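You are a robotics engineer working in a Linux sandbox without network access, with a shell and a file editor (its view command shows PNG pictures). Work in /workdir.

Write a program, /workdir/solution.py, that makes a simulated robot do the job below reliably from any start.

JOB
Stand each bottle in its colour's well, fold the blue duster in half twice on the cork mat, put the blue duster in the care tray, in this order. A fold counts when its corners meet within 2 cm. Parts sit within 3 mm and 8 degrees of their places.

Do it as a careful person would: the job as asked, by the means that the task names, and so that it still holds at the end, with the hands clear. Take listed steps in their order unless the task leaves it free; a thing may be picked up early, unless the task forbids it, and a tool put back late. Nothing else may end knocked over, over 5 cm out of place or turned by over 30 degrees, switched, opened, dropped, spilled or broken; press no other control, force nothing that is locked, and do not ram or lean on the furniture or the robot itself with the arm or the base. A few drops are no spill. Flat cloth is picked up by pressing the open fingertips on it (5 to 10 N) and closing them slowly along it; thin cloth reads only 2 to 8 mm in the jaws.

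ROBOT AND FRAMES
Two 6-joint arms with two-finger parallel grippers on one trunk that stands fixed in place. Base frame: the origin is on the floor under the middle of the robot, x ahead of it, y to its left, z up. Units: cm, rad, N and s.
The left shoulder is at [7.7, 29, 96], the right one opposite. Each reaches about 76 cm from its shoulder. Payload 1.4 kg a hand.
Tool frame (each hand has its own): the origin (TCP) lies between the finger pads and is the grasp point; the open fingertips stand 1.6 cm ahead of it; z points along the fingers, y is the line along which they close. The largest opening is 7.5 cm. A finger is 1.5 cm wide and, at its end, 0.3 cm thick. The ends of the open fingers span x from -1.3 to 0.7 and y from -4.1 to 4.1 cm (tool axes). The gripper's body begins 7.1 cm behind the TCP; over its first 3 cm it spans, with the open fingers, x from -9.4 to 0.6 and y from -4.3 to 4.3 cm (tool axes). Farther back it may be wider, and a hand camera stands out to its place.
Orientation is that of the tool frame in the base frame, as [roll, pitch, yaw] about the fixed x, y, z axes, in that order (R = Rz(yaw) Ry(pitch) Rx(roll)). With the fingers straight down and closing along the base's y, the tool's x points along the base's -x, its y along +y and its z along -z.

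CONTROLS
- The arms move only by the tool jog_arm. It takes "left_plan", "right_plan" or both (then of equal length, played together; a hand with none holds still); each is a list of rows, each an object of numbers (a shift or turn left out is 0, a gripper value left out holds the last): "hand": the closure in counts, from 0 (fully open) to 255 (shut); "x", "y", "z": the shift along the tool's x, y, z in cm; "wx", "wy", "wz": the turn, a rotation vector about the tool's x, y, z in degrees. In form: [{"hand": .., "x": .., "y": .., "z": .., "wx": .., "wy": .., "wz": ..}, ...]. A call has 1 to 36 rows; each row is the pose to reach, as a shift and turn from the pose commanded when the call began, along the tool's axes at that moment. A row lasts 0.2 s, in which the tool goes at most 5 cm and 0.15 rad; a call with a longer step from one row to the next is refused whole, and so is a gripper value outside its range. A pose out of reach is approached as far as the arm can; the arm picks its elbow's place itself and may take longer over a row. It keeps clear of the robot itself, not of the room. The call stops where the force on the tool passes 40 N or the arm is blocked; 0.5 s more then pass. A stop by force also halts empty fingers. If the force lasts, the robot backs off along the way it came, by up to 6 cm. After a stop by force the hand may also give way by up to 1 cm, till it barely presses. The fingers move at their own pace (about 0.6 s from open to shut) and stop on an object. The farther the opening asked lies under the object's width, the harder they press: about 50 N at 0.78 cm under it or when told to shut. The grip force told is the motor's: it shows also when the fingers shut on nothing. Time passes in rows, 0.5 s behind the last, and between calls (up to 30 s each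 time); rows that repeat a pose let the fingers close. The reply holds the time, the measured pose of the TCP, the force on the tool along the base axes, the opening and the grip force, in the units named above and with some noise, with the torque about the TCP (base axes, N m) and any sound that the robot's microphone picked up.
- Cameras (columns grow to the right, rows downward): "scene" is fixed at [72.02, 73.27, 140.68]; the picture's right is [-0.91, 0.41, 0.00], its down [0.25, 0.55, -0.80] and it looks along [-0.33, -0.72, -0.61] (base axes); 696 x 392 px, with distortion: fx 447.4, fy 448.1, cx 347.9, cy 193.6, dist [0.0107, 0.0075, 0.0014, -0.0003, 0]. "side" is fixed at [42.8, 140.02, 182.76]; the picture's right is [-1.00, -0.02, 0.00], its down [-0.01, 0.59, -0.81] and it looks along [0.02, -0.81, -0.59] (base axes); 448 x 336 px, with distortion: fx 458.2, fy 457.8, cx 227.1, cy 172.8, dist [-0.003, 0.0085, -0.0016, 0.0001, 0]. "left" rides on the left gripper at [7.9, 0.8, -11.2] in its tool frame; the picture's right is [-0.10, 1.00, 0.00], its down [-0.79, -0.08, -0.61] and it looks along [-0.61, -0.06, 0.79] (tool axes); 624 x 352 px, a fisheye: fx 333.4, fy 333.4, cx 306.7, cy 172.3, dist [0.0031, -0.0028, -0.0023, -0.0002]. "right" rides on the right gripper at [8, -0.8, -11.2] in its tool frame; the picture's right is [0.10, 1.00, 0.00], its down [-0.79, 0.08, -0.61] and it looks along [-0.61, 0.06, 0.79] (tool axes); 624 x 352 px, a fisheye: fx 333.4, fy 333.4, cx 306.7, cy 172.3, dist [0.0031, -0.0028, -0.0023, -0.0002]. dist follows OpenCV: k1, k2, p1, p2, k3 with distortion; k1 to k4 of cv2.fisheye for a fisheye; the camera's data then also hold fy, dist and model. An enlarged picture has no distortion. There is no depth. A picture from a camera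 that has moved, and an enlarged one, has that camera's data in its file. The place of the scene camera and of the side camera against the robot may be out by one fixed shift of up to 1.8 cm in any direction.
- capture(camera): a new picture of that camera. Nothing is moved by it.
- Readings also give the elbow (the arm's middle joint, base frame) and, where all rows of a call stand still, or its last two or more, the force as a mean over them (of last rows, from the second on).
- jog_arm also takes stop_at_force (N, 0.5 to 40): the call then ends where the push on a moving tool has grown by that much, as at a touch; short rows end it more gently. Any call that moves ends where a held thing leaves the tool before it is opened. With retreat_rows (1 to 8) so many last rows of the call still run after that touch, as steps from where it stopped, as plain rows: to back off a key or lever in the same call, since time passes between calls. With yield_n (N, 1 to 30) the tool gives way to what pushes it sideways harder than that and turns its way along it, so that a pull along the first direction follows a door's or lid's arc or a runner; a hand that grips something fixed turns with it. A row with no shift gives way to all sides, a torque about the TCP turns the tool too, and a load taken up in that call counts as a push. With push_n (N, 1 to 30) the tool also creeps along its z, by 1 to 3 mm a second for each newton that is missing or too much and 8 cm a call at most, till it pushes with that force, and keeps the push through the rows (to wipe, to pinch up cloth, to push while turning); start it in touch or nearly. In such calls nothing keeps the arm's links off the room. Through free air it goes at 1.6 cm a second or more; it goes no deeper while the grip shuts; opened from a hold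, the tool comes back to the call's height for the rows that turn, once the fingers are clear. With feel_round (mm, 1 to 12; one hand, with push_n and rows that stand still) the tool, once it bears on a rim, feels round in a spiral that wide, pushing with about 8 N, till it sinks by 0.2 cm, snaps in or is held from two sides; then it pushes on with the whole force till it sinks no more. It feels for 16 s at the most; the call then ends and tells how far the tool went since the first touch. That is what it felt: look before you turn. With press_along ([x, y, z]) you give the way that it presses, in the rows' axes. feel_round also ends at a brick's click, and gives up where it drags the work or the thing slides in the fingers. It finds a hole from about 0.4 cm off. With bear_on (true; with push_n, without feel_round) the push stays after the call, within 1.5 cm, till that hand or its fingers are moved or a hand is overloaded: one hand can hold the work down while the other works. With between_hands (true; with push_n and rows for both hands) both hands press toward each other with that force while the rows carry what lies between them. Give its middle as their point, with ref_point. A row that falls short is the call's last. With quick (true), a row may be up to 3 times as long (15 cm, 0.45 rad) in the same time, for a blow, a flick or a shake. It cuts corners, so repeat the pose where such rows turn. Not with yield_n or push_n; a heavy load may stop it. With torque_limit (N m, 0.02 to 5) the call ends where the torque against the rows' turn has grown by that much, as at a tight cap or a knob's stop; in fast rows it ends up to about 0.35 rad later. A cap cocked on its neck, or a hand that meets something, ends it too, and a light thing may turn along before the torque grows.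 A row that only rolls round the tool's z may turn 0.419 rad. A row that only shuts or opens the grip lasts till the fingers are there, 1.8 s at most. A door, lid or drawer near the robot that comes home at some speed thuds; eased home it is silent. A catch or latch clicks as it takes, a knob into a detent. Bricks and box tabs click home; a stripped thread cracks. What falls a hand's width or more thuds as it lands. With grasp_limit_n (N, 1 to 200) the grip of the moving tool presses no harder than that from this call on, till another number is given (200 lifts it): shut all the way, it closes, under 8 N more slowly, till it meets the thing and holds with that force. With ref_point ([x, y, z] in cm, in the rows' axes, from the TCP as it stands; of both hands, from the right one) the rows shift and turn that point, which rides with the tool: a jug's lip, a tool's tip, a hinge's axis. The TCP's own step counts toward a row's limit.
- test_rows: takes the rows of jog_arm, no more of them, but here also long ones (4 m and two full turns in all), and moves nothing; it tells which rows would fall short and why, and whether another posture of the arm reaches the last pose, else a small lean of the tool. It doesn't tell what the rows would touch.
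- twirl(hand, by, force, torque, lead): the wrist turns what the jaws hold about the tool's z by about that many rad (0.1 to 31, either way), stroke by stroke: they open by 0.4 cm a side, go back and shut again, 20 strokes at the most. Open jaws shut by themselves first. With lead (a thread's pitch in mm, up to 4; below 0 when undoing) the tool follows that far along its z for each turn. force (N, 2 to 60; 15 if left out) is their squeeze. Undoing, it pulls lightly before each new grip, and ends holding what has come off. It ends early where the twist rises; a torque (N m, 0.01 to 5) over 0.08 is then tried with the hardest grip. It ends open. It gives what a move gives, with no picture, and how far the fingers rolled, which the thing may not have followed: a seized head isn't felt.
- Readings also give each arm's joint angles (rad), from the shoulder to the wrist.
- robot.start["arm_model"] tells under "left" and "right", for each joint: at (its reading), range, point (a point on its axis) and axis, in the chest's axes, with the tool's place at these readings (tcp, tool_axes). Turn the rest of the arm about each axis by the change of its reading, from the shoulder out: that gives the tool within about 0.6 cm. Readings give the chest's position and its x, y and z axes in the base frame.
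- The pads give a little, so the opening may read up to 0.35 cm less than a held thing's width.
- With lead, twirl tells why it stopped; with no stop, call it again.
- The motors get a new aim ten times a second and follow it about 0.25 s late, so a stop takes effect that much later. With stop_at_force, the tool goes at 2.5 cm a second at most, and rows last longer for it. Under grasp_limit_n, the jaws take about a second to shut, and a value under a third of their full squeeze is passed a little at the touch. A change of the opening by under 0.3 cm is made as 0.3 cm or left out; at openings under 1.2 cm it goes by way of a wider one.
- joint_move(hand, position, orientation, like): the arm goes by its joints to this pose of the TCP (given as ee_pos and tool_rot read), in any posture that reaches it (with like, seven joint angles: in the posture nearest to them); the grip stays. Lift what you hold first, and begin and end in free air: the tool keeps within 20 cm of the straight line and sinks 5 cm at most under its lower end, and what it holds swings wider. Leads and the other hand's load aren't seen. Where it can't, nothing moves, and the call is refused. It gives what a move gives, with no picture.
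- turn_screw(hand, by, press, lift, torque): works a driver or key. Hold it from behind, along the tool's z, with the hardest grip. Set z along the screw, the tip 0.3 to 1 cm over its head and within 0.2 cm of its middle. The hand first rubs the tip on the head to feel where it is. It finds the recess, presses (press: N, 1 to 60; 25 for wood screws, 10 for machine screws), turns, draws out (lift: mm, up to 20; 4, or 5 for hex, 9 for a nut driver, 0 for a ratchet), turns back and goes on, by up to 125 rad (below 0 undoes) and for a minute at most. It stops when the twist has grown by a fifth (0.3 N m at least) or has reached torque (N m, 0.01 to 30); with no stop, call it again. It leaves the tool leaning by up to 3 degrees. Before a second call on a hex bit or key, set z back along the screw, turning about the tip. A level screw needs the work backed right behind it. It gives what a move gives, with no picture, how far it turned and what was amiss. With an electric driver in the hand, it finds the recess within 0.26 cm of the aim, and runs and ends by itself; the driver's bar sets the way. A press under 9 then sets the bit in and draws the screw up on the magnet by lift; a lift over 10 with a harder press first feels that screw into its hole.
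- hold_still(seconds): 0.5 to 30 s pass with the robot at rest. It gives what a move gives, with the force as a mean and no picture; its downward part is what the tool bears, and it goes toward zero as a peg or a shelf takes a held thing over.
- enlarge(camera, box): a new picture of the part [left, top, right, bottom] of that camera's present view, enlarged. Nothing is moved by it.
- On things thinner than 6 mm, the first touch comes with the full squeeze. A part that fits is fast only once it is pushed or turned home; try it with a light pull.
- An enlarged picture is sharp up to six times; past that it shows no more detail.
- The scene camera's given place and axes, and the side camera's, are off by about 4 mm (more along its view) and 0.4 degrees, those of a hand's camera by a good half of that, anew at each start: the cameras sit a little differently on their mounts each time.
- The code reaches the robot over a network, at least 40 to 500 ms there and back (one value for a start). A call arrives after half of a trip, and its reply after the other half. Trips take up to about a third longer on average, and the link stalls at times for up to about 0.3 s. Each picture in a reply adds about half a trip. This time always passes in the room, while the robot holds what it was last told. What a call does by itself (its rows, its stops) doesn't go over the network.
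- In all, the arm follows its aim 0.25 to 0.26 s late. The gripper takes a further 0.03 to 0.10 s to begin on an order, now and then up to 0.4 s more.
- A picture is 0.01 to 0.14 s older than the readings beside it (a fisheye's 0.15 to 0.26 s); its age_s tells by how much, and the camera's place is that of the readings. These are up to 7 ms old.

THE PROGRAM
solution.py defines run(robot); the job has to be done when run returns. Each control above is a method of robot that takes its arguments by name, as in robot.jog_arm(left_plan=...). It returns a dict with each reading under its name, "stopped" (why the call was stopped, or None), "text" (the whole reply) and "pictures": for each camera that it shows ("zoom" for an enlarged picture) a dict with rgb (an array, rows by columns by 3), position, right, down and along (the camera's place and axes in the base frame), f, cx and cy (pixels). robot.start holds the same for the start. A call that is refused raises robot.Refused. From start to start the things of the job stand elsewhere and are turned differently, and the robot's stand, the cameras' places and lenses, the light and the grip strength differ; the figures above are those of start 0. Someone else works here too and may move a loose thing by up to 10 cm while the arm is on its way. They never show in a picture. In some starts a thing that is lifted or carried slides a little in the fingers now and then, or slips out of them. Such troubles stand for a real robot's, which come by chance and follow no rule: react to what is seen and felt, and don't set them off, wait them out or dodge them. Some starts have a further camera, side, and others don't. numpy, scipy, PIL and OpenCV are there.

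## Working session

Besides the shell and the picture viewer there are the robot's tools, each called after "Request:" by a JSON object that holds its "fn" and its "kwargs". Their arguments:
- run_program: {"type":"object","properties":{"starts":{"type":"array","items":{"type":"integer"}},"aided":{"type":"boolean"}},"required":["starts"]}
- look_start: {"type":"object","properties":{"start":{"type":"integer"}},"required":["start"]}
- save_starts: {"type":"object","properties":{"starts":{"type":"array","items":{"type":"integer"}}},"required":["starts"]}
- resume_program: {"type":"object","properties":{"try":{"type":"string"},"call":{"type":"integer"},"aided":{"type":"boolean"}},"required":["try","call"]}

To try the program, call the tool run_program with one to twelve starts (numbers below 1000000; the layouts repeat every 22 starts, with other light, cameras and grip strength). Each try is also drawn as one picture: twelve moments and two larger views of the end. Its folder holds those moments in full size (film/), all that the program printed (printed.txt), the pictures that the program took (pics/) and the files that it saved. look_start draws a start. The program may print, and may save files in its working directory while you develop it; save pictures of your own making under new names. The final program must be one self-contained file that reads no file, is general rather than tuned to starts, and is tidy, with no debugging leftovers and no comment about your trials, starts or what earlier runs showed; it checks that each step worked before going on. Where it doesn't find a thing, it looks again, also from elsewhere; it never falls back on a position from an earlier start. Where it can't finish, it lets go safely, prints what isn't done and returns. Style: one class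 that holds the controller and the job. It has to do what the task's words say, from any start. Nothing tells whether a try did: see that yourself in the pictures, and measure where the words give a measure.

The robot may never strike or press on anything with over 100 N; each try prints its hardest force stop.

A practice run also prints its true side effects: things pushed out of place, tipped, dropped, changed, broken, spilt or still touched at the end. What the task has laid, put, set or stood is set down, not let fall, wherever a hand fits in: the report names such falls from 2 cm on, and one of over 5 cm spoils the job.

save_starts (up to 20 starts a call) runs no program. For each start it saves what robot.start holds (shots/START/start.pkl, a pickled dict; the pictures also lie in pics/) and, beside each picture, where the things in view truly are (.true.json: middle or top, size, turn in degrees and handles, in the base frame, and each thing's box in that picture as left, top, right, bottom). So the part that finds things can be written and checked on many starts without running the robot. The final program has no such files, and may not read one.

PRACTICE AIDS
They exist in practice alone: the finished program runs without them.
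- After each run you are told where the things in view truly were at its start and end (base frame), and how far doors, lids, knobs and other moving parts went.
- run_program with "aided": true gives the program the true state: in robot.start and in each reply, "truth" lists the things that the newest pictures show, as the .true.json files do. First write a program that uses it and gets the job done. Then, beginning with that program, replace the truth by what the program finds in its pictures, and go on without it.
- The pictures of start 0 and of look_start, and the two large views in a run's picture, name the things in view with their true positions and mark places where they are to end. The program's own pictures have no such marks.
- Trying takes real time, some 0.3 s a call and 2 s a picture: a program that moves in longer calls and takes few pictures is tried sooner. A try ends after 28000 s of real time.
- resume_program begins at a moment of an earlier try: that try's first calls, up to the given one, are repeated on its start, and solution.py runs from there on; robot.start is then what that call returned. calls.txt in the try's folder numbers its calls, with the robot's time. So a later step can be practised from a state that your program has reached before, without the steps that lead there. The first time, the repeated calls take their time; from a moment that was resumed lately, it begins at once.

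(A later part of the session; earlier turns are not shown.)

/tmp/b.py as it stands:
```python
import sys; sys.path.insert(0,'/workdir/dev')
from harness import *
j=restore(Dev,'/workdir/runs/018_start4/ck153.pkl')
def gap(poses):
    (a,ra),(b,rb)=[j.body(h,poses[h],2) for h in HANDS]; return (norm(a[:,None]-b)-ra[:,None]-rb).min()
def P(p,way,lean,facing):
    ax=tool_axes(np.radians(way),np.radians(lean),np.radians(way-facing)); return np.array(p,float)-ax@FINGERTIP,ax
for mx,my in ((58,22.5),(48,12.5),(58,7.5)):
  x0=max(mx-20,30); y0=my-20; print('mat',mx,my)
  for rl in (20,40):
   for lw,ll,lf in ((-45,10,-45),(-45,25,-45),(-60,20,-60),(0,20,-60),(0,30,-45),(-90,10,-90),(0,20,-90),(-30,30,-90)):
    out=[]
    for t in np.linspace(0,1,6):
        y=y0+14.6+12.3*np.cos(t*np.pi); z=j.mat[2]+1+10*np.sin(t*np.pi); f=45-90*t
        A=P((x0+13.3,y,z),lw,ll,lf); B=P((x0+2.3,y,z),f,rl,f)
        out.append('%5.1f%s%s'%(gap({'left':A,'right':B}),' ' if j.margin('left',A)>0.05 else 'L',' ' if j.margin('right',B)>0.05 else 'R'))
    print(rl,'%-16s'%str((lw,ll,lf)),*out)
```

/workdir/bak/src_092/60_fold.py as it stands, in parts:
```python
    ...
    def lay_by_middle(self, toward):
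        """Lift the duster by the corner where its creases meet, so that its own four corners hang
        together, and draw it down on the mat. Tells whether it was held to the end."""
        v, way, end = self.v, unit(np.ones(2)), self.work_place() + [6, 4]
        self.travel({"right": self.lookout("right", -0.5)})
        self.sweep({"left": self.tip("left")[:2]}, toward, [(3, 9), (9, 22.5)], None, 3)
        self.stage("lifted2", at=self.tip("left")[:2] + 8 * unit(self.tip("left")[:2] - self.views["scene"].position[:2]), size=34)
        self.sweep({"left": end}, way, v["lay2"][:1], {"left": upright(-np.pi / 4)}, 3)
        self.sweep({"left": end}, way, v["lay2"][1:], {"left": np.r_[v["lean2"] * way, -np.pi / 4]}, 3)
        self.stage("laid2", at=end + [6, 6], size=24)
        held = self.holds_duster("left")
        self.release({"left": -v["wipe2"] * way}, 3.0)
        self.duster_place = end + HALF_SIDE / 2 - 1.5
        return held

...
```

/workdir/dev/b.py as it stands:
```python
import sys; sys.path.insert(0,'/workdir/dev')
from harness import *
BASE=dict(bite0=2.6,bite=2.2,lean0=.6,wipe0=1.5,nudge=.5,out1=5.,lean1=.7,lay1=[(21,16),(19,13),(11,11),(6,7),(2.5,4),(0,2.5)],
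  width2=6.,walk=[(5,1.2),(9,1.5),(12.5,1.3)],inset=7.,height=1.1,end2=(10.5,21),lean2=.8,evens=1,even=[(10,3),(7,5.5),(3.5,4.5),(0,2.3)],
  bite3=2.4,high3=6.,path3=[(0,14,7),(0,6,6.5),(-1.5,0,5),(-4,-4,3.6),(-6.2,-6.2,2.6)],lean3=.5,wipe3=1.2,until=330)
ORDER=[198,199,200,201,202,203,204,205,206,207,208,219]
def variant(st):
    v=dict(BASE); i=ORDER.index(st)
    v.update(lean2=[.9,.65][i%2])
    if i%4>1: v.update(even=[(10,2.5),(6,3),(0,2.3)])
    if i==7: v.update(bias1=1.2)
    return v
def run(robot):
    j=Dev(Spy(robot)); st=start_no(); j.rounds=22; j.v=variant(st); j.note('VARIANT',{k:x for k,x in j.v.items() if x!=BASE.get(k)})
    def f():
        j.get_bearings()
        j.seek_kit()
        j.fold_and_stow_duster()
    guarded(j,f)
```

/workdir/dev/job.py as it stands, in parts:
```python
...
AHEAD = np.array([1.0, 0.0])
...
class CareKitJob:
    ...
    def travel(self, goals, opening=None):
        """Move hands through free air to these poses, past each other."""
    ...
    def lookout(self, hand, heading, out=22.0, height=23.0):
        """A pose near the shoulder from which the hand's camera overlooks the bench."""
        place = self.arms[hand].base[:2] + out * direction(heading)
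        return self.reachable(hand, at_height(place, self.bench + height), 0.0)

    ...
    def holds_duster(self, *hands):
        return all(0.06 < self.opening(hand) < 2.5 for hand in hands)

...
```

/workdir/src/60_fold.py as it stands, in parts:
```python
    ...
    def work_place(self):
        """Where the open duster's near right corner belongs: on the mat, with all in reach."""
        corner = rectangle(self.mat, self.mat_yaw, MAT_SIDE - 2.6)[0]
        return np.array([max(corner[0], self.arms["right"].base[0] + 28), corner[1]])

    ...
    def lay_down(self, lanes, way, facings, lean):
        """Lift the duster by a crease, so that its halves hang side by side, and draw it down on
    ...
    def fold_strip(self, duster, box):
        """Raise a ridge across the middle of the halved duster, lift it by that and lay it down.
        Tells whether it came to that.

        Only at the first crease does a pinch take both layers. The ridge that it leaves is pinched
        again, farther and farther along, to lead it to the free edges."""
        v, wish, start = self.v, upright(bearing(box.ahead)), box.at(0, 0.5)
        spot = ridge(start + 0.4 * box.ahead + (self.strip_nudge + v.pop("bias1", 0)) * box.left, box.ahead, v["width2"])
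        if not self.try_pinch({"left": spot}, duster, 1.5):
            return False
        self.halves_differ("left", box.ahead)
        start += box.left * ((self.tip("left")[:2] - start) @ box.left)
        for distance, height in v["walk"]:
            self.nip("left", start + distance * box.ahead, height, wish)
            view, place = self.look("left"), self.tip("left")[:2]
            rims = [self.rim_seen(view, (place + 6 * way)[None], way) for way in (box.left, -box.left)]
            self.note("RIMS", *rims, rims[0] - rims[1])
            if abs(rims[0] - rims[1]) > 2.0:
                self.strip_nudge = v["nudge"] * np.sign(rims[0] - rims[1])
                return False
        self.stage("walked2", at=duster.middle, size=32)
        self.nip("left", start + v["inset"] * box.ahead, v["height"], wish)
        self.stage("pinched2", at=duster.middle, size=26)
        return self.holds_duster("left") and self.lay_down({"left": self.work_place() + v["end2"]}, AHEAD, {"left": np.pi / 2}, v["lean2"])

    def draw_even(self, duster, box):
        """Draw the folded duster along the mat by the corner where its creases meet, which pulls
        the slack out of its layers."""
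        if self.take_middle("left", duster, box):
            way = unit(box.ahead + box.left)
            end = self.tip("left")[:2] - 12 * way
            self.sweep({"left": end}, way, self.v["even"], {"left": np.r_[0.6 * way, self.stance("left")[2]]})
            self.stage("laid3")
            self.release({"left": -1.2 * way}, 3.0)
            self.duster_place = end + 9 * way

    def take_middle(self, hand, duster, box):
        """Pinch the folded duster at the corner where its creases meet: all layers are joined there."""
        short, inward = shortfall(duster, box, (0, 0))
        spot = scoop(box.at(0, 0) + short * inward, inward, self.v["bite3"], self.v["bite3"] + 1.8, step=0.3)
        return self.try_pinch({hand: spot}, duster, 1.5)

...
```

```bash
cd /workdir; python3 - <<'E'
s=open('src/60_fold.py').read()
s=s.replace('''        if self.take_middle("left", duster, box):
            way''','''        self.travel({"right": self.lookout("right", -0.5)})
        if self.take_middle("left", duster, box):
            way''')
s=s.replace('''        return self.holds_duster("left") and self.lay_down({"left": self.work_place() + v["end2"]}, AHEAD''','''        end = np.minimum(self.work_place() + v["end2"], self.mat[:2] + [-1.5, 5])
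        return self.holds_duster("left") and self.lay_down({"left": end}, AHEAD''')
open('src/60_fold.py','w').write(s)
E
sh dev/build.sh; cd dev; python3 mock.py "[(43,12.5),(43,22.5),(48,7.5),(48,22.5)]" "dict()" | grep -E "hung2|laid[23]|in3|tight|MAT|stances|sim"; cp b.py ../solution.py
```

```text
MAT (43, 12.5)
   hung2 116 [19.5  1.2 16. ] [-15.3 -40.3  21.1] [20. -2. 91.] [0. 0. 6.]
   laid2 120 [-1.5  1.2  2.5] [-15.3 -40.3  21.1] [46. -0. 90.] [0. 0. 6.]
   laid3 144 [-10.3 -13.    2.3] [-17.9 -53.   21.1] [ 24.  24. -45.] [ -0.   0. -29.]
   in3 167 [-19.2   4.5  27.4] [-14.6 -50.    2.6] [  8.  -6. -36.] [ 13.  21. -45.]
sim 173 cpu 5.2
MAT (43, 22.5)
   hung2 116 [19.5  1.2 16. ] [-15.3 -50.3  21.1] [17. -1. 91.] [0. 0. 6.]
   laid2 120 [-1.5  1.2  2.5] [-15.3 -50.3  21.1] [46. -0. 90.] [0. 0. 6.]
   laid3 144 [-10.3 -13.    2.3] [-17.9 -63.   21.1] [ 24.  24. -45.] [ -0.   0. -29.]
   in3 168 [-18.5  -0.4  27.4] [-14.6 -50.    2.6] [  9.  -4. -23.] [ 14.  21. -45.]
sim 174 cpu 5.0
MAT (48, 7.5)
   hung2 116 [17.5  1.2 16. ] [-20.3 -35.3  21.1] [28. -5. 93.] [0. 0. 6.]
   laid2 120 [-3.5  1.2  2.5] [-20.3 -35.3  21.1] [46. -0. 88.] [0. 0. 6.]
   laid3 144 [-12.3 -13.    2.3] [-22.9 -48.   21.1] [ 27.  19. -45.] [ -0.   0. -29.]
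   in3 168 [-20.6   5.2  27.4] [-14.6 -50.    2.6] [  8.  -6. -39.] [ 19.  21. -43.]
sim 173 cpu 4.9
MAT (48, 22.5)
   hung2 116 [17.5  1.2 16. ] [-20.3 -50.3  21.1] [23. -1. 92.] [0. 0. 6.]
   laid2 120 [-3.5  1.2  2.5] [-20.3 -50.3  21.1] [46. -0. 90.] [0. 0. 6.]
   laid3 144 [-12.3 -13.    2.3] [-22.9 -63.   21.1] [ 24.  24. -45.] [ -0.   0. -29.]
   in3 169 [-23.3   0.2  27.4] [-14.6 -50.    2.6] [ 10.  -4. -21.] [ 19.  21. -43.]
sim 175 cpu 4.8
```

Request:
{"fn": "run_program", "kwargs": {"starts": [198,199,200,201,202,203,204,205,206,207,208,219], "aided": true}}

```text
start 198: the program ran to its end; ended at 323 s after 179 calls; force stops 0; side effects: none; picture: runs/093_start198/film.png
truly, at the start (base frame, cm): polish bottle middle [60.3, -3.1, 79.4], turned 21.0 degrees; fret oil bottle middle [45.8, -1.0, 79.4], turned -101.0 degrees; cleaner bottle middle [34.6, -4.4, 79.4], turned -170.0 degrees; blue duster middle [57.3, 24.2, 76.6], its own corners [[60.4, 27.3, 74.4], [51.8, 30.9, 74.4], [59.2, 29.1, 75.8], [55.2, 12.4, 74.4]], 18% lying open; cork mat top [53.0, 22.5, 74.3], turned -90.0 degrees; care tray top [44.0, -20.0, 74.6], turned -90.0 degrees; care tray middle [47.0, -20.0, 75.5], turned -90.0 degrees; red plug middle [42.0, 54.2, 74.6], turned 90.0 degrees; yellow plug middle [37.2, 55.2, 74.6], turned 90.0 degrees
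truly, at the end (base frame, cm): polish bottle middle [60.3, -3.1, 79.4], turned 21.0 degrees; fret oil bottle middle [45.8, -0.9, 79.4], turned -98.0 degrees; cleaner bottle middle [34.6, -4.4, 79.4], turned -170.0 degrees; blue duster middle [41.3, -19.3, 75.4], its own corners [[48.6, -11.8, 74.8], [46.3, -10.7, 74.7], [46.7, -11.8, 76.2], [45.0, -12.6, 77.0]], 23% lying open; cork mat top [53.0, 22.5, 74.3], turned -90.0 degrees; care tray top [44.0, -20.0, 74.6], turned -90.0 degrees; care tray middle [47.0, -20.0, 75.5], turned -90.0 degrees

start 199: the program ran to its end; ended at 418 s after 199 calls; force stops 0; side effects: ck cloth is still touched; picture: runs/093_start199/film.png
truly, at the start (base frame, cm): polish bottle middle [36.6, -9.1, 79.4], turned -17.0 degrees; fret oil bottle middle [50.4, -6.0, 79.4], turned 73.0 degrees; cleaner bottle middle [56.0, -9.0, 79.4], turned -85.0 degrees; blue duster middle [54.5, 13.8, 76.4], its own corners [[59.6, 14.2, 74.4], [54.1, 20.9, 74.5], [54.9, 22.1, 79.4], [47.4, 2.8, 74.4]], 25% lying open; cork mat top [53.0, 17.5, 74.3], turned -90.0 degrees; care tray top [44.0, -25.0, 74.6], turned -90.0 degrees; care tray middle [47.0, -25.0, 75.5], turned -90.0 degrees
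truly, at the end (base frame, cm): polish bottle middle [36.6, -9.1, 79.4], turned -17.0 degrees; fret oil bottle middle [54.2, -8.8, 75.8], turned 178.0 degrees; cleaner bottle middle [64.6, -10.4, 75.8], turned -78.0 degrees; blue duster middle [58.2, 12.7, 75.0], its own corners [[50.7, 28.7, 75.3], [51.8, -0.5, 74.7], [57.8, -4.7, 76.1], [48.0, 21.3, 75.0]], 51% lying open; cork mat top [53.0, 17.5, 74.3], turned -90.0 degrees; care tray top [44.0, -25.0, 74.6], turned -90.0 degrees; white plug middle [51.6, 50.0, 74.6], turned 90.0 degrees; care tray middle [47.0, -25.0, 75.5], turned -90.0 degrees; red plug middle [42.0, 49.2, 74.6], turned 90.0 degrees; green plug middle [46.8, 52.6, 74.6], turned 90.0 degrees; yellow plug middle [37.2, 50.2, 74.6], turned 90.0 degrees
")
job.Unfinished: the duster could not be folded and put in the tray

start 200: the program ran to its end; ended at 420 s after 246 calls; force stops 0; side effects: none; picture: runs/093_start200/film.png
truly, at the start (base frame, cm): polish bottle middle [38.9, -4.5, 79.4], turned -165.0 degrees; fret oil bottle middle [68.2, -3.2, 79.4], turned 66.0 degrees; cleaner bottle middle [50.7, -3.7, 79.4], turned -107.0 degrees; blue duster middle [51.1, 23.3, 76.3], its own corners [[55.8, 24.5, 74.4], [50.4, 32.4, 74.4], [57.0, 26.4, 76.4], [45.1, 11.9, 74.4]], 22% lying open; cork mat top [53.0, 22.5, 74.3], turned -90.0 degrees; care tray top [44.0, -20.0, 74.6], turned -90.0 degrees; care tray middle [47.0, -20.0, 75.5], turned -90.0 degrees
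truly, at the end (base frame, cm): polish bottle middle [38.9, -4.4, 79.4], turned -165.0 degrees; fret oil bottle middle [68.2, -3.2, 79.4], turned 66.0 degrees; cleaner bottle middle [50.7, -3.7, 79.4], turned -107.0 degrees; blue duster middle [45.1, 17.9, 74.6], its own corners [[52.3, 32.8, 74.4], [50.5, 32.4, 74.6], [52.2, 3.4, 75.0], [52.2, 3.2, 74.5]], 50% lying open; cork mat top [53.0, 22.5, 74.3], turned -90.0 degrees; care tray top [44.0, -20.0, 74.6], turned -90.0 degrees; yellow plug middle [37.2, 55.2, 74.6], turned 90.0 degrees; care tray middle [47.0, -20.0, 75.5], turned -90.0 degrees; white plug middle [51.6, 55.0, 74.6], turned 90.0 degrees; green plug middle [46.8, 57.6, 74.6], turned 90.0 degrees
")
job.Unfinished: the duster could not be folded and put in the tray

start 201: the program ran to its end; ended at 357 s after 208 calls; force stops 0; side effects: none; picture: runs/093_start201/film.png
truly, at the start (base frame, cm): polish bottle middle [26.8, -6.0, 79.4], turned -110.0 degrees; fret oil bottle middle [59.5, -8.3, 79.4], turned 10.0 degrees; cleaner bottle middle [36.2, -9.1, 79.4], turned -19.0 degrees; blue duster middle [51.8, 11.7, 76.5], its own corners [[57.0, 14.3, 74.4], [50.8, 20.2, 74.4], [39.7, 10.8, 74.4], [49.4, -0.3, 74.5]], 25% lying open; cork mat top [48.0, 17.5, 74.3], turned -90.0 degrees; care tray top [39.0, -25.0, 74.6], turned -90.0 degrees; care tray middle [42.0, -25.0, 75.5], turned -90.0 degrees
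truly, at the end (base frame, cm): polish bottle middle [26.8, -6.0, 79.4], turned -110.0 degrees; fret oil bottle middle [59.5, -8.3, 79.4], turned 10.0 degrees; cleaner bottle middle [42.6, -6.5, 75.8], turned -68.0 degrees; blue duster middle [46.1, 12.6, 74.6], its own corners [[61.3, 26.5, 74.4], [58.5, -2.3, 74.6], [35.8, -1.3, 74.8], [33.1, 25.9, 75.2]], 90% lying open; cork mat top [48.0, 17.5, 74.3], turned -90.0 degrees; care tray top [39.0, -25.0, 74.6], turned -90.0 degrees; red plug middle [37.0, 49.2, 74.6], turned 90.0 degrees; yellow plug middle [32.2, 50.2, 74.6], turned 90.0 degrees; care tray middle [42.0, -25.0, 75.5], turned -90.0 degrees; white plug middle [46.6, 50.0, 74.6], turned 90.0 degrees; green plug middle [41.8, 52.6, 74.6], turned 90.0 degrees
")
job.Unfinished: the duster could not be folded and put in the tray

start 202: the program ran to its end; ended at 426 s after 264 calls; force stops 0; side effects: none; picture: runs/093_start202/film.png
truly, at the start (base frame, cm): polish bottle middle [37.4, -1.9, 79.4], turned 148.0 degrees; fret oil bottle middle [57.1, -3.9, 79.4], turned -33.0 degrees; cleaner bottle middle [44.4, -4.2, 79.4], turned -89.0 degrees; blue duster middle [61.3, 23.6, 76.3], its own corners [[66.2, 26.1, 74.7], [57.7, 30.4, 74.4], [67.0, 19.7, 77.0], [62.8, 12.9, 74.4]], 22% lying open; cork mat top [58.0, 22.5, 74.3], turned -90.0 degrees; care tray top [49.0, -20.0, 74.6], turned -90.0 degrees; care tray middle [52.0, -20.0, 75.5], turned -90.0 degrees
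truly, at the end (base frame, cm): polish bottle middle [37.4, -1.8, 79.4], turned 162.0 degrees; fret oil bottle middle [57.6, -4.8, 79.4], turned -23.0 degrees; cleaner bottle middle [44.4, -4.2, 79.4], turned -89.0 degrees; blue duster middle [49.1, 18.0, 74.6], its own corners [[56.7, 32.7, 74.4], [55.2, 31.0, 74.7], [55.2, 3.2, 75.2], [55.9, 3.2, 74.6]], 51% lying open; cork mat top [58.0, 22.5, 74.3], turned -90.0 degrees; care tray top [49.0, -20.0, 74.6], turned -90.0 degrees; red plug middle [47.0, 54.2, 74.6], turned 90.0 degrees; yellow plug middle [42.2, 55.2, 74.6], turned 90.0 degrees; care tray middle [52.0, -20.0, 75.5], turned -90.0 degrees; white plug middle [56.6, 55.0, 74.6], turned 90.0 degrees; green plug middle [51.8, 57.6, 74.6], turned 90.0 degrees
")
job.Unfinished: the duster could not be folded and put in the tray

start 203: the program ran to its end; ended at 466 s after 262 calls; force stops 0; side effects: ck cloth is still touched; picture: runs/093_start203/film.png
truly, at the start (base frame, cm): polish bottle middle [43.8, -18.8, 79.4], turned 171.0 degrees; fret oil bottle middle [65.6, -21.1, 79.4], turned -22.0 degrees; cleaner bottle middle [34.6, -19.6, 79.4], turned -89.0 degrees; blue duster middle [57.9, 6.8, 76.3], its own corners [[62.2, 9.3, 74.4], [54.8, 17.7, 75.1], [61.8, 12.3, 78.0], [55.3, -4.3, 74.6]], 20% lying open; cork mat top [53.0, 7.5, 74.3], turned -90.0 degrees; care tray top [44.0, -35.0, 74.6], turned -90.0 degrees; care tray middle [47.0, -35.0, 75.5], turned -90.0 degrees
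truly, at the end (base frame, cm): polish bottle middle [43.8, -18.8, 79.4], turned 171.0 degrees; fret oil bottle middle [65.6, -21.1, 79.4], turned -22.0 degrees; cleaner bottle middle [34.6, -19.6, 79.4], turned -89.0 degrees; blue duster middle [52.1, -0.9, 76.9], its own corners [[45.5, -3.0, 74.4], [36.8, -4.3, 74.4], [46.9, -0.6, 76.5], [61.1, -7.4, 82.5]], 33% lying open; cork mat top [53.0, 7.5, 74.3], turned -90.0 degrees; care tray top [44.0, -35.0, 74.6], turned -90.0 degrees; yellow plug middle [37.2, 40.2, 74.6], turned 90.0 degrees; red plug middle [42.0, 39.2, 74.6], turned 90.0 degrees; green plug middle [46.8, 42.6, 74.6], turned 90.0 degrees; white plug middle [51.6, 40.0, 74.6], turned 90.0 degrees; care tray middle [47.0, -35.0, 75.5], turned -90.0 degrees
")
job.Unfinished: the duster could not be folded and put in the tray

start 204: the program ran to its end; ended at 407 s after 257 calls; force stops 0; side effects: none; picture: runs/093_start204/film.png
truly, at the start (base frame, cm): polish bottle middle [38.0, -14.0, 79.4], turned 101.0 degrees; fret oil bottle middle [56.8, -13.3, 79.4], turned 69.0 degrees; cleaner bottle middle [31.1, -12.1, 79.4], turned -44.0 degrees; blue duster middle [42.4, 9.8, 76.3], its own corners [[46.7, 12.6, 74.4], [38.6, 17.5, 74.4], [48.0, 14.9, 77.4], [41.0, -2.4, 74.5]], 21% lying open; cork mat top [48.0, 12.5, 74.3], turned -90.0 degrees; care tray top [39.0, -30.0, 74.6], turned -90.0 degrees; care tray middle [42.0, -30.0, 75.5], turned -90.0 degrees
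truly, at the end (base frame, cm): polish bottle middle [33.6, -14.5, 76.9], turned 128.0 degrees; fret oil bottle middle [56.8, -13.3, 79.4], turned 69.0 degrees; cleaner bottle middle [31.0, -12.0, 79.4], turned -45.0 degrees; blue duster middle [36.5, -27.9, 75.0], its own corners [[41.6, -19.4, 75.1], [40.9, -19.0, 75.2], [42.1, -19.8, 75.1], [42.4, -20.1, 75.0]], 27% lying open; cork mat top [48.0, 12.5, 74.3], turned -90.0 degrees; care tray top [39.0, -30.0, 74.6], turned -90.0 degrees; care tray middle [42.0, -30.0, 75.5], turned -90.0 degrees; red plug middle [37.0, 44.2, 74.6], turned 90.0 degrees; yellow plug middle [32.2, 45.2, 74.6], turned 90.0 degrees

start 205: the program ran to its end; ended at 506 s after 276 calls; force stops 0; side effects: none; picture: runs/093_start205/film.png
truly, at the start (base frame, cm): polish bottle middle [58.4, -8.8, 79.4], turned 146.0 degrees; fret oil bottle middle [48.4, -8.1, 79.4], turned -87.0 degrees; cleaner bottle middle [40.6, -8.2, 79.4], turned 144.0 degrees; blue duster middle [44.8, 15.0, 76.7], its own corners [[49.9, 16.2, 74.4], [46.0, 26.1, 75.4], [51.0, 19.2, 79.0], [37.0, 4.3, 74.4]], 23% lying open; cork mat top [48.0, 17.5, 74.3], turned -90.0 degrees; care tray top [39.0, -25.0, 74.6], turned -90.0 degrees; care tray middle [42.0, -25.0, 75.5], turned -90.0 degrees
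truly, at the end (base frame, cm): polish bottle middle [59.0, -8.3, 79.4], turned 152.0 degrees; fret oil bottle middle [53.1, -11.0, 75.8], turned -98.0 degrees; cleaner bottle middle [40.6, -8.2, 79.4], turned 144.0 degrees; blue duster middle [51.1, 18.7, 75.2], its own corners [[56.7, 22.1, 74.4], [59.4, 24.1, 74.4], [59.3, 24.7, 75.3], [57.3, 25.0, 74.6]], 27% lying open; cork mat top [48.0, 17.5, 74.3], turned -90.0 degrees; care tray top [39.0, -25.0, 74.6], turned -90.0 degrees; care tray middle [42.0, -25.0, 75.5], turned -90.0 degrees; red plug middle [37.0, 49.2, 74.6], turned 90.0 degrees; white plug middle [46.6, 50.0, 74.6], turned 90.0 degrees; yellow plug middle [32.2, 50.2, 74.6], turned 90.0 degrees; green plug middle [41.8, 52.6, 74.6], turned 90.0 degrees
")
job.Unfinished: the duster could not be folded and put in the tray

start 206: the program ran to its end; ended at 488 s after 253 calls; force stops 0; side effects: none; picture: runs/093_start206/film.png
truly, at the start (base frame, cm): polish bottle middle [38.1, -13.2, 79.4], turned -179.0 degrees; fret oil bottle middle [50.8, -12.9, 79.4], turned -22.0 degrees; cleaner bottle middle [30.2, -11.8, 79.4], turned 33.0 degrees; blue duster middle [52.9, 13.8, 75.9], its own corners [[55.2, 16.8, 74.4], [46.4, 18.3, 74.7], [55.9, 18.8, 75.4], [56.6, 1.1, 74.5]], 22% lying open; cork mat top [53.0, 12.5, 74.3], turned -90.0 degrees; care tray top [44.0, -30.0, 74.6], turned -90.0 degrees; care tray middle [47.0, -30.0, 75.5], turned -90.0 degrees; red plug middle [42.0, 44.2, 74.6], turned 90.0 degrees; yellow plug middle [37.2, 45.2, 74.6], turned 90.0 degrees
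truly, at the end (base frame, cm): polish bottle middle [44.1, -14.7, 75.8], turned 63.0 degrees; fret oil bottle middle [50.8, -12.9, 79.4], turned -22.0 degrees; cleaner bottle middle [30.2, -11.8, 79.4], turned 33.0 degrees; blue duster middle [41.3, -30.8, 75.0], its own corners [[48.0, -24.0, 74.8], [47.3, -24.1, 75.1], [45.0, -21.0, 74.7], [46.6, -21.8, 74.7]], 29% lying open; cork mat top [53.0, 12.5, 74.3], turned -90.0 degrees; care tray top [44.0, -30.0, 74.6], turned -90.0 degrees; care tray middle [47.0, -30.0, 75.5], turned -90.0 degrees; yellow plug middle [37.2, 45.2, 74.6], turned 90.0 degrees; red plug middle [42.0, 44.2, 74.6], turned 90.0 degrees

start 207: the program ran to its end; ended at 484 s after 223 calls; force stops 0; side effects: none; picture: runs/093_start207/film.png
truly, at the start (base frame, cm): polish bottle middle [47.5, -8.2, 79.4], turned -12.0 degrees; fret oil bottle middle [54.3, -7.8, 79.4], turned -166.0 degrees; cleaner bottle middle [30.9, -8.2, 79.4], turned -16.0 degrees; blue duster middle [55.9, 14.8, 76.5], its own corners [[58.8, 17.9, 74.4], [50.9, 21.9, 74.8], [61.1, 16.2, 75.6], [56.1, 0.3, 74.5]], 20% lying open; cork mat top [53.0, 17.5, 74.3], turned -90.0 degrees; care tray top [44.0, -25.0, 74.6], turned -90.0 degrees; care tray middle [47.0, -25.0, 75.5], turned -90.0 degrees
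truly, at the end (base frame, cm): polish bottle middle [47.4, -8.2, 79.4], turned -11.0 degrees; fret oil bottle middle [54.3, -7.8, 79.4], turned -166.0 degrees; cleaner bottle middle [30.9, -8.2, 79.4], turned -16.0 degrees; blue duster middle [49.0, 18.0, 74.7], its own corners [[56.9, 24.8, 74.5], [54.4, 25.3, 74.6], [53.9, 26.6, 74.5], [57.0, 24.5, 74.5]], 29% lying open; cork mat top [53.0, 17.5, 74.3], turned -90.0 degrees; care tray top [44.0, -25.0, 74.6], turned -90.0 degrees; red plug middle [42.0, 49.2, 74.6], turned 90.0 degrees; care tray middle [47.0, -25.0, 75.5], turned -90.0 degrees; yellow plug middle [37.2, 50.2, 74.6], turned 90.0 degrees; white plug middle [51.6, 50.0, 74.6], turned 90.0 degrees; green plug middle [46.8, 52.6, 74.6], turned 90.0 degrees
")
job.Unfinished: the duster could not be folded and put in the tray

start 208: the program ran to its end; ended at 386 s after 214 calls; force stops 0; side effects: none; picture: runs/093_start208/film.png
truly, at the start (base frame, cm): polish bottle middle [32.8, -7.0, 79.4], turned 170.0 degrees; fret oil bottle middle [39.6, -8.7, 79.4], turned 59.0 degrees; cleaner bottle middle [25.4, -8.4, 79.4], turned 154.0 degrees; blue duster middle [47.6, 14.9, 76.4], its own corners [[50.7, 17.2, 74.4], [42.5, 23.2, 74.4], [51.4, 21.6, 76.2], [45.7, 3.2, 74.4]], 20% lying open; cork mat top [43.0, 17.5, 74.3], turned -90.0 degrees; care tray top [34.0, -25.0, 74.6], turned -90.0 degrees; care tray middle [37.0, -25.0, 75.5], turned -90.0 degrees
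truly, at the end (base frame, cm): polish bottle middle [36.0, -9.3, 77.0], turned 108.0 degrees; fret oil bottle middle [39.7, -8.6, 79.4], turned 60.0 degrees; cleaner bottle middle [25.4, -8.4, 79.4], turned 154.0 degrees; blue duster middle [29.7, -22.7, 75.3], its own corners [[33.8, -15.1, 75.4], [33.7, -15.4, 75.6], [30.5, -13.9, 78.3], [31.4, -13.7, 77.8]], 27% lying open; cork mat top [43.0, 17.5, 74.3], turned -90.0 degrees; care tray top [34.0, -25.0, 74.6], turned -90.0 degrees; care tray middle [37.0, -25.0, 75.5], turned -90.0 degrees; red plug middle [32.0, 49.2, 74.6], turned 90.0 degrees; yellow plug middle [27.2, 50.2, 74.6], turned 90.0 degrees

start 219: the program ran to its end; ended at 461 s after 279 calls; force stops 0; side effects: none; picture: runs/093_start219/film.png
truly, at the start (base frame, cm): polish bottle middle [36.7, -16.1, 79.4], turned 9.0 degrees; fret oil bottle middle [56.8, -18.7, 79.4], turned 40.0 degrees; cleaner bottle middle [46.0, -18.0, 79.4], turned 161.0 degrees; blue duster middle [64.0, 3.7, 75.8], its own corners [[68.5, 5.3, 74.4], [62.2, 11.3, 74.4], [55.9, 7.1, 74.4], [61.5, -8.9, 74.4]], 28% lying open; cork mat top [58.0, 7.5, 74.3], turned -90.0 degrees; care tray top [49.0, -35.0, 74.6], turned -90.0 degrees; care tray middle [52.0, -35.0, 75.5], turned -90.0 degrees
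truly, at the end (base frame, cm): polish bottle middle [38.6, -17.4, 75.8], turned 150.0 degrees; fret oil bottle middle [56.8, -18.7, 79.4], turned 40.0 degrees; cleaner bottle middle [46.0, -18.0, 79.4], turned 161.0 degrees; blue duster middle [49.2, 3.1, 74.6], its own corners [[56.4, -11.7, 74.4], [55.4, -9.1, 74.6], [53.7, 18.7, 75.5], [56.3, 17.2, 75.6]], 52% lying open; cork mat top [58.0, 7.5, 74.3], turned -90.0 degrees; care tray top [49.0, -35.0, 74.6], turned -90.0 degrees; red plug middle [47.0, 39.2, 74.6], turned 90.0 degrees; yellow plug middle [42.2, 40.2, 74.6], turned 90.0 degrees; care tray middle [52.0, -35.0, 75.5], turned -90.0 degrees; white plug middle [56.6, 40.0, 74.6], turned 90.0 degrees; green plug middle [51.8, 42.6, 74.6], turned 90.0 degrees
")
job.Unfinished: the duster could not be folded and put in the tray
```

```bash
cd /workdir/dev; for r in ../runs/093*; do echo "== ${r##*/}"; awk '/^  #[0-9]+ t/{t=int(substr($2,2))} /^(VARIANT|HALVES|RIMS)/{print} /^HUNG again/{print} /^BOX (0 None 0|[12]|tray)/{print t,$0} /^EXP (survey[12]|tray|hung2|laid[23])/{print} /STOP.*(limit|blocked)/{print $1,substr($0,index($0,"STOP"),90)}' $r/log.txt | sed -e 's/^EXP \([a-z0-9]*\) .*) d \(\[[^]]*\]\).*/   EXP \1 \2/' -e 's/  */ /g' | cut -c1-130 | awk '/^(HALVES|RIMS)/{printf "%s %s; ",$1,$NF; n=1; next} {if(n)print ""; n=0; print}'; done
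```

```text
== 093_start198
VARIANT {lean2: 0.90}
123 BOX 0 None 0 [-21.89 -19.62] -5.57 [29.1 29.19] 1.00 [0.81 0.71 0.59 0.84]
HALVES 0.33; HALVES 0.17; 
166 BOX 1 None 1 [-15.29 -19.87] 0.00 [14.2 29.8] 1.02 [0.71 0.14 0.42 0.14]
 EXP survey1 [ 0.3 0.9 28.8 29.1 29.3 29.6]
HALVES 0.83; RIMS -0.80; RIMS -1.40; RIMS -0.20; 
 EXP hung2 [0.4 1.1 1.1 1.5 1.8 2.5]
 EXP laid2 [0.7 1.6 2.1 2.6 2.6 2.9]
264 BOX 2 None None [-11.69 -6.32] 0.00 [15.3 14. ] 0.95 [0.42 0.28 0.49 2.05]
 EXP survey2 [0.6 1.6 2.1 2.7 2.7 2.9]
 EXP laid3 [0.3 0.6 1.9 2. 2.2 2.2]
290 BOX 2 None None [-20.44 -14.15] 0.00 [15.8 14.6] 0.95 [0.42 0.71 0.57 1.84]
 EXP survey2 [0.4 0.6 1.9 2. 2.2 2.2]
320 BOX tray [-1.95 -0.59] 19.89 [18.32 15.36] 0.89
 EXP tray [1.2 1.9 1.9 2.3 2.5 3.7]
== 093_start199
VARIANT {lean2: 0.65}
174 BOX 0 None 0 [-17.65 -19.31] 2.79 [29.28 29.35] 1.00 [0.7 0.29 0.21 0.55]
HALVES -0.23; HALVES -1.30; 
222 BOX 1 None 1 [-13.75 -20.6 ] 1.76 [15.23 30.1 ] 0.97 [0.69 1.73 0.79 0.6 ]
 EXP survey1 [ 2.7 6.4 26.5 29.2 29.6 32.2]
HALVES -0.20; RIMS -0.40; RIMS 1.10; RIMS 4.90; 
296 BOX 1 None None [-14.81 -16.94] 3.30 [15.17 24.14] 0.96 [0.72 1.97 1.01 1.41]
 EXP survey1 [ 2. 6. 19.9 21.9 23.4 25.4]
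HUNG again 26.23 (0.22, 0.32)
349 BOX 1 None None [-13.49 -20.13] 1.08 [15.77 31.27] 0.95 [1.11 2.34 0.67 0.94]
 EXP survey1 [ 4.3 7.8 25. 29.2 29.3 33.4]
364 BOX 1 None None [-13.61 -20.05] 0.81 [15.84 31.15] 0.95 [1.12 2.33 0.74 1.09]
 EXP survey1 [ 4.3 7.8 25. 29.2 29.3 33.4]
== 093_start200
VARIANT {lean2: 0.90, even: ((10, 2.50), (6, 3), (0, 2.30))}
159 BOX 0 None 0 [-19.45 -20.09] -1.25 [29.48 29.53] 1.00 [ 1.31 -0.01 0.71 0.52]
179 BOX 0 None 0 [-19.39 -20.1 ] -1.17 [29.41 29.47] 1.00 [ 1.34 -0. 0.61 0.4 ]
HALVES -0.20; HALVES 5.68; 
268 BOX 0 None 0 [-19.21 -19.26] 1.72 [29.45 29.6 ] 1.00 [0.82 0.31 1.52 0.3 ]
287 BOX 0 None 0 [-19.22 -19.3 ] 1.71 [29.44 29.57] 1.00 [0.82 0.31 0.23 0.27]
HALVES 0.43; HALVES -0.43; 
331 BOX 1 None 1 [-15.85 -19.91] -0.94 [14.76 29.97] 1.01 [0.37 0.27 0.46 0.59]
 EXP survey1 [ 0.3 0.8 28.5 28.8 29.3 29.6]
HALVES 1.83; RIMS 1.70; RIMS 2.20; 
382 BOX 1 None None [-17.32 -16.67] -1.51 [14.97 25.82] 0.98 [0.56 0.28 0.76 0.62]
 EXP survey1 [ 0.3 1.3 25. 25.3 26.3 26.6]
HUNG again 26.13 (0.22, 0.16)
== 093_start201
VARIANT {lean2: 0.65, even: ((10, 2.50), (6, 3), (0, 2.30))}
== 093_start202
VARIANT {lean2: 0.90}
135 BOX 0 None 0 [-23.79 -19.58] -8.45 [29.5 29.29] 1.00 [0.29 0.77 0.39 0.8 ]
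HALVES 0.87; HALVES -3.23; 
249 BOX 0 None 0 [-20.15 -20.13] -0.81 [29.39 29.37] 1.00 [0.4 0.34 0.47 0.83]
HALVES 0.87; HALVES 1.00; 
317 BOX 1 None 1 [-17.05 -19.64] -3.47 [14.62 29.54] 1.00 [0.48 0.88 0.34 0.18]
 EXP survey1 [ 0.3 0.5 29.2 29.3 29.4 29.6]
HALVES 1.27; RIMS 3.60; 
380 BOX 1 None None [-19.04 -15.22] -4.48 [14.89 24.6 ] 0.96 [0.68 0.44 0.96 0.91]
 EXP survey1 [ 0.4 0.9 25.2 25.3 25.9 26.1]
HUNG again 26.39 (0.27, 0.27)
== 093_start203
VARIANT {lean2: 0.65}
127 BOX 0 None 0 [-20.26 -16.58] -9.46 [29.23 29.24] 1.01 [-0.08 0.43 0.41 0.36]
HALVES 0.13; HALVES 0.13; 
165 BOX 1 None 1 [-14.17 -19.88] 0.00 [14.4 29.6] 1.01 [ 0.14 0.57 0.28 -0. ]
 EXP survey1 [ 0.4 0.7 28.7 28.9 29.4 29.6]
HALVES 1.63; RIMS 2.10; 
206 BOX 1 None None [-16.2 -16.55] -0.52 [15.07 25.61] 0.97 [0.45 0.36 0.75 0.8 ]
 EXP survey1 [ 0.5 1. 25.7 26.2 26.7 27.2]
HUNG again 26.77 (0.13, 0.22)
246 BOX 1 None 1 [-14.64 -19.57] -2.08 [14.72 29.75] 1.01 [0.3 0.32 0.31 0.24]
 EXP survey1 [ 0.4 0.9 29.1 29.2 29.8 29.9]
HALVES -1.30; RIMS -2.20; 
283 BOX 1 None None [-15.97 -18.31] -2.05 [15.27 26.61] 0.96 [0.58 0.44 1.14 0.74]
 EXP survey1 [ 0.7 0.9 27.1 27.7 27.9 28.5]
HUNG again 27.89 (0.22, 0.22)
323 BOX 1 None 1 [-14.62 -20.23] -0.43 [14.65 29.82] 1.01 [0.26 0.6 0.35 0.29]
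 EXP survey1 [ 1.6 2.4 29.2 29.5 29.6 29.8]
HALVES 1.07; RIMS 0.80; RIMS 0.00; RIMS 2.00; 
 EXP hung2 [ 3. 14.6 17.4 18. 19.2 24.1]
 EXP laid2 [ 0.5 10. 10.4 15.2 15.7 24. ]
425 BOX 2 None None [-10.03 0.97] -40.60 [22.15 12.19] 0.82 [4.82 0.86 1.75 1.93]
 EXP survey2 [ 0.5 10. 10.4 15.2 15.7 24. ]
== 093_start204
VARIANT {lean2: 0.90, even: ((10, 2.50), (6, 3), (0, 2.30))}
199 BOX 0 None 0 [-16.11 -18.9 ] -6.74 [29. 29.44] 1.00 [0.2 0.95 0.52 0.07]
HALVES 0.40; HALVES 0.20; 
270 BOX 1 None 1 [ -9.1 -19.47] 0.00 [14.4 29.8] 1.00 [0.71 0.57 0.42 0.14]
 EXP survey1 [ 0.2 0.6 28.9 28.9 29.4 29.4]
HALVES -1.10; RIMS 0.00; RIMS -0.20; RIMS 0.10; 
 EXP hung2 [0.4 0.6 0.9 1.8 1.9 2. ]
 EXP laid2 [0.2 0.8 1. 1. 1.2 1.8]
348 BOX 2 None 2 [-3.73 -8.59] 5.44 [14.7 15.7] 1.00 [0.51 0.59 0.09 0.83]
 EXP survey2 [0.2 0.8 1. 1. 1.2 1.8]
 EXP laid3 [0.2 0.6 0.8 0.9 1. 1.4]
376 BOX 2 None 2 [-11.18 -17.55] 18.43 [14.99 15.54] 0.98 [0.37 0.95 0.24 1.09]
 EXP survey2 [0.2 0.6 0.8 0.9 1. 1.4]
405 BOX tray [-2.85 2.02] 12.38 [16.93 19.16] 0.89
 EXP tray [0.4 0.6 0.8 1.1 1.4 1.9]
== 093_start205
VARIANT {lean2: 0.65, even: ((10, 2.50), (6, 3), (0, 2.30)), bias1: 1.20}
186 BOX 0 None 0 [-14.87 -20.12] -3.09 [29.25 29.27] 1.00 [0.41 0.62 0.66 1.41]
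208 BOX 0 None 0 [-14.93 -20.14] -2.99 [29.34 29.28] 1.00 [0.33 0.62 0.73 0.29]
HALVES -0.33; HALVES -0.40; 
288 BOX 1 None 1 [ -8.38 -20.14] 2.39 [14.55 29.61] 1.00 [0.46 1.08 0.02 0.31]
 EXP survey1 [ 0.4 0.7 28.7 29. 29.4 29.7]
HALVES -2.40; RIMS -4.10; 
338 BOX 1 None None [-10.58 -18.36] 2.16 [15.44 25.63] 0.94 [0.75 1.18 1.25 1.08]
 EXP survey1 [ 0.7 1.7 26. 26.3 27.7 28. ]
HUNG again 28.95 (0.20, 0.24)
403 BOX 1 None 1 [ -9.39 -19.59] 0.56 [14.7 29.58] 1.01 [0.29 0.54 0.17 0.64]
 EXP survey1 [ 0.2 0.7 28.8 29. 29.5 29.7]
HALVES 1.20; RIMS 0.50; RIMS -0.50; RIMS -0.10; 
 EXP hung2 [0.3 0.3 0.5 2.2 2.4 2.7]
 EXP laid2 [0.6 1.9 2.3 3. 3.4 3.6]
== 093_start206
VARIANT {lean2: 0.90}
153 BOX 0 None 0 [-20.12 -18.96] 1.76 [29.36 29.15] 1.01 [0.41 0.37 0.48 0.48]
HALVES -0.03; HALVES 0.13; 
202 BOX 1 None 1 [-16.25 -19.83] -1.91 [14.55 29.54] 1.00 [1.12 0.5 0.29 0.4 ]
 EXP survey1 [ 0.4 1.5 28.2 28.6 28.8 29.2]
HALVES -0.10; RIMS -0.80; RIMS -0.50; RIMS 6.40; 
276 BOX 1 None None [-18.61 -16.18] -2.44 [15.08 23.01] 0.97 [1.01 0.67 0.79 0.67]
 EXP survey1 [ 0.4 0.7 23. 23.2 23.4 23.6]
HUNG again 26.81 (0.24, 0.19)
324 BOX 1 None 1 [-15.62 -19.68] 0.00 [14.6 30. ] 1.00 [1.56 0.57 0.57 0.71]
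 EXP survey1 [ 1.4 3. 27.4 28.8 29.6 31. ]
HALVES -0.50; RIMS -1.30; RIMS -1.30; RIMS -0.80; 
 EXP hung2 [0.8 0.9 1.4 1.4 1.6 2. ]
 EXP laid2 [0.6 0.6 1.2 1.5 1.7 1.8]
421 BOX 2 None 2 [-11.99 -6.97] -1.74 [15.5 14.65] 0.97 [0.4 1.05 0.74 1.65]
 EXP survey2 [0.5 0.6 1.2 1.4 1.7 1.8]
 EXP laid3 [0.3 0.7 1.4 1.4 1.5 1.7]
451 BOX 2 None 2 [-21.8 -15.01] -2.29 [15.86 14.62] 0.97 [0.47 1.09 0.78 2.05]
 EXP survey2 [0.3 0.6 1.4 1.4 1.5 1.7]
484 BOX tray [-2.78 -1.17] 12.01 [17. 17.68] 0.97
 EXP tray [0.7 1.8 2.4 2.6 3.9 4.2]
== 093_start207
VARIANT {lean2: 0.65}
190 BOX 0 None 0 [-18.59 -19.27] 3.95 [29.29 29.37] 1.00 [1.11 0.15 0.31 0.22]
214 BOX 0 None 0 [-18.61 -19.23] 3.81 [29.29 29.39] 0.99 [0.98 0.25 0.38 0.2 ]
HALVES -0.47; HALVES 0.13; 
271 BOX 1 None 1 [-15.73 -20.06] 0.00 [14.4 30. ] 1.01 [ 0.57 0.42 0.57 -0. ]
 EXP survey1 [ 0.3 0.7 28.9 29.2 29.5 29.8]
HALVES 1.57; RIMS 2.80; 
322 BOX 1 None None [-17.52 -15.95] 0.55 [15.03 24.23] 0.97 [0.78 0.58 0.93 0.89]
 EXP survey1 [ 0.2 0.3 24.6 24.8 24.9 25.1]
HUNG again 26.82 (0.18, 0.22)
373 BOX 1 None 1 [-15.43 -19.66] 0.00 [14.5 29.8] 1.01 [0.42 0.28 0.64 0.21]
 EXP survey1 [ 0.2 0.3 29.3 29.5 29.5 29.7]
HALVES -1.40; RIMS -0.80; RIMS -0.30; RIMS 0.30; 
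 EXP hung2 [1.2 1.9 1.9 2.3 2.4 3.1]
 EXP laid2 [0.3 1.5 2.6 2.8 3.6 3.9]
== 093_start208
VARIANT {lean2: 0.90, even: ((10, 2.50), (6, 3), (0, 2.30))}
157 BOX 0 None 0 [ -8.85 -19.02] 0.00 [29.2 29.6] 1.00 [0.42 0.42 1.13 0.28]
180 BOX 0 None 0 [ -9.01 -18.81] -0.45 [29.3 29.53] 1.01 [0.46 0.36 0.22 0.27]
HALVES 0.30; HALVES -0.13; 
240 BOX 1 None 1 [ -4.55 -20.02] 0.00 [14.6 29.6] 1.00 [0.57 0.57 0.14 0.28]
 EXP survey1 [ 0.2 0.3 29.4 29.5 29.5 29.6]
HALVES 0.87; RIMS 0.00; RIMS 0.10; RIMS 0.30; 
 EXP hung2 [0.7 1.3 1.6 2.2 2.9 3.5]
 EXP laid2 [0.6 0.9 1.3 1.7 2.2 2.5]
321 BOX 2 None None [-4.35 -7.67] 0.00 [15. 16.] 0.99 [0.71 0.57 0.85 1.27]
 EXP survey2 [0.6 0.9 1.3 1.6 2.2 2.4]
 EXP laid3 [0.6 0.9 1.6 2. 2.5 2.8]
350 BOX 2 None None [-12.57 -15.7 ] 4.76 [14.95 16.34] 0.98 [0.6 0.99 0.85 1.16]
 EXP survey2 [0.6 0.9 1.6 1.9 2.4 2.7]
382 BOX tray [-4.6 1.8] 26.57 [16.46 18.07] 0.83
 EXP tray [0.3 0.9 2.8 2.9 3.5 3.5]
== 093_start219
VARIANT {lean2: 0.65, even: ((10, 2.50), (6, 3), (0, 2.30))}
162 BOX 0 None 0 [-20.16 -19.27] 3.05 [29.48 29.1 ] 0.99 [0.7 2.5 0.71 0.22]
193 BOX 0 None 0 [-20.09 -19.33] 3.05 [29.42 29.15] 0.99 [0.68 2.41 0.54 0.09]
245 BOX 0 None 0 [-19.73 -19.08] 1.55 [29.48 29.35] 1.00 [0.62 1.43 1.35 0.21]
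268 BOX 0 None 0 [-19.65 -19.19] 2.24 [29.56 29.39] 1.00 [0.66 1.33 0.24 0.25]
HALVES 0.17; HALVES -0.47; 
331 BOX 1 None 1 [-15.5 -19.71] 0.92 [14.55 29.38] 0.99 [0.9 1.18 0.06 0.29]
 EXP survey1 [ 0.2 1.8 27.4 27.5 29.1 29.2]
HALVES 0.07; RIMS 0.00; RIMS -0.60; RIMS 2.40; 
403 BOX 1 None None [-17.91 -16.07] 0.58 [15.11 22.78] 0.98 [1.07 1.16 0.51 0.48]
 EXP survey1 [ 0.2 1.7 21.7 21.8 23.1 23.2]
HUNG again 26.65 (0.28, 0.21)
```

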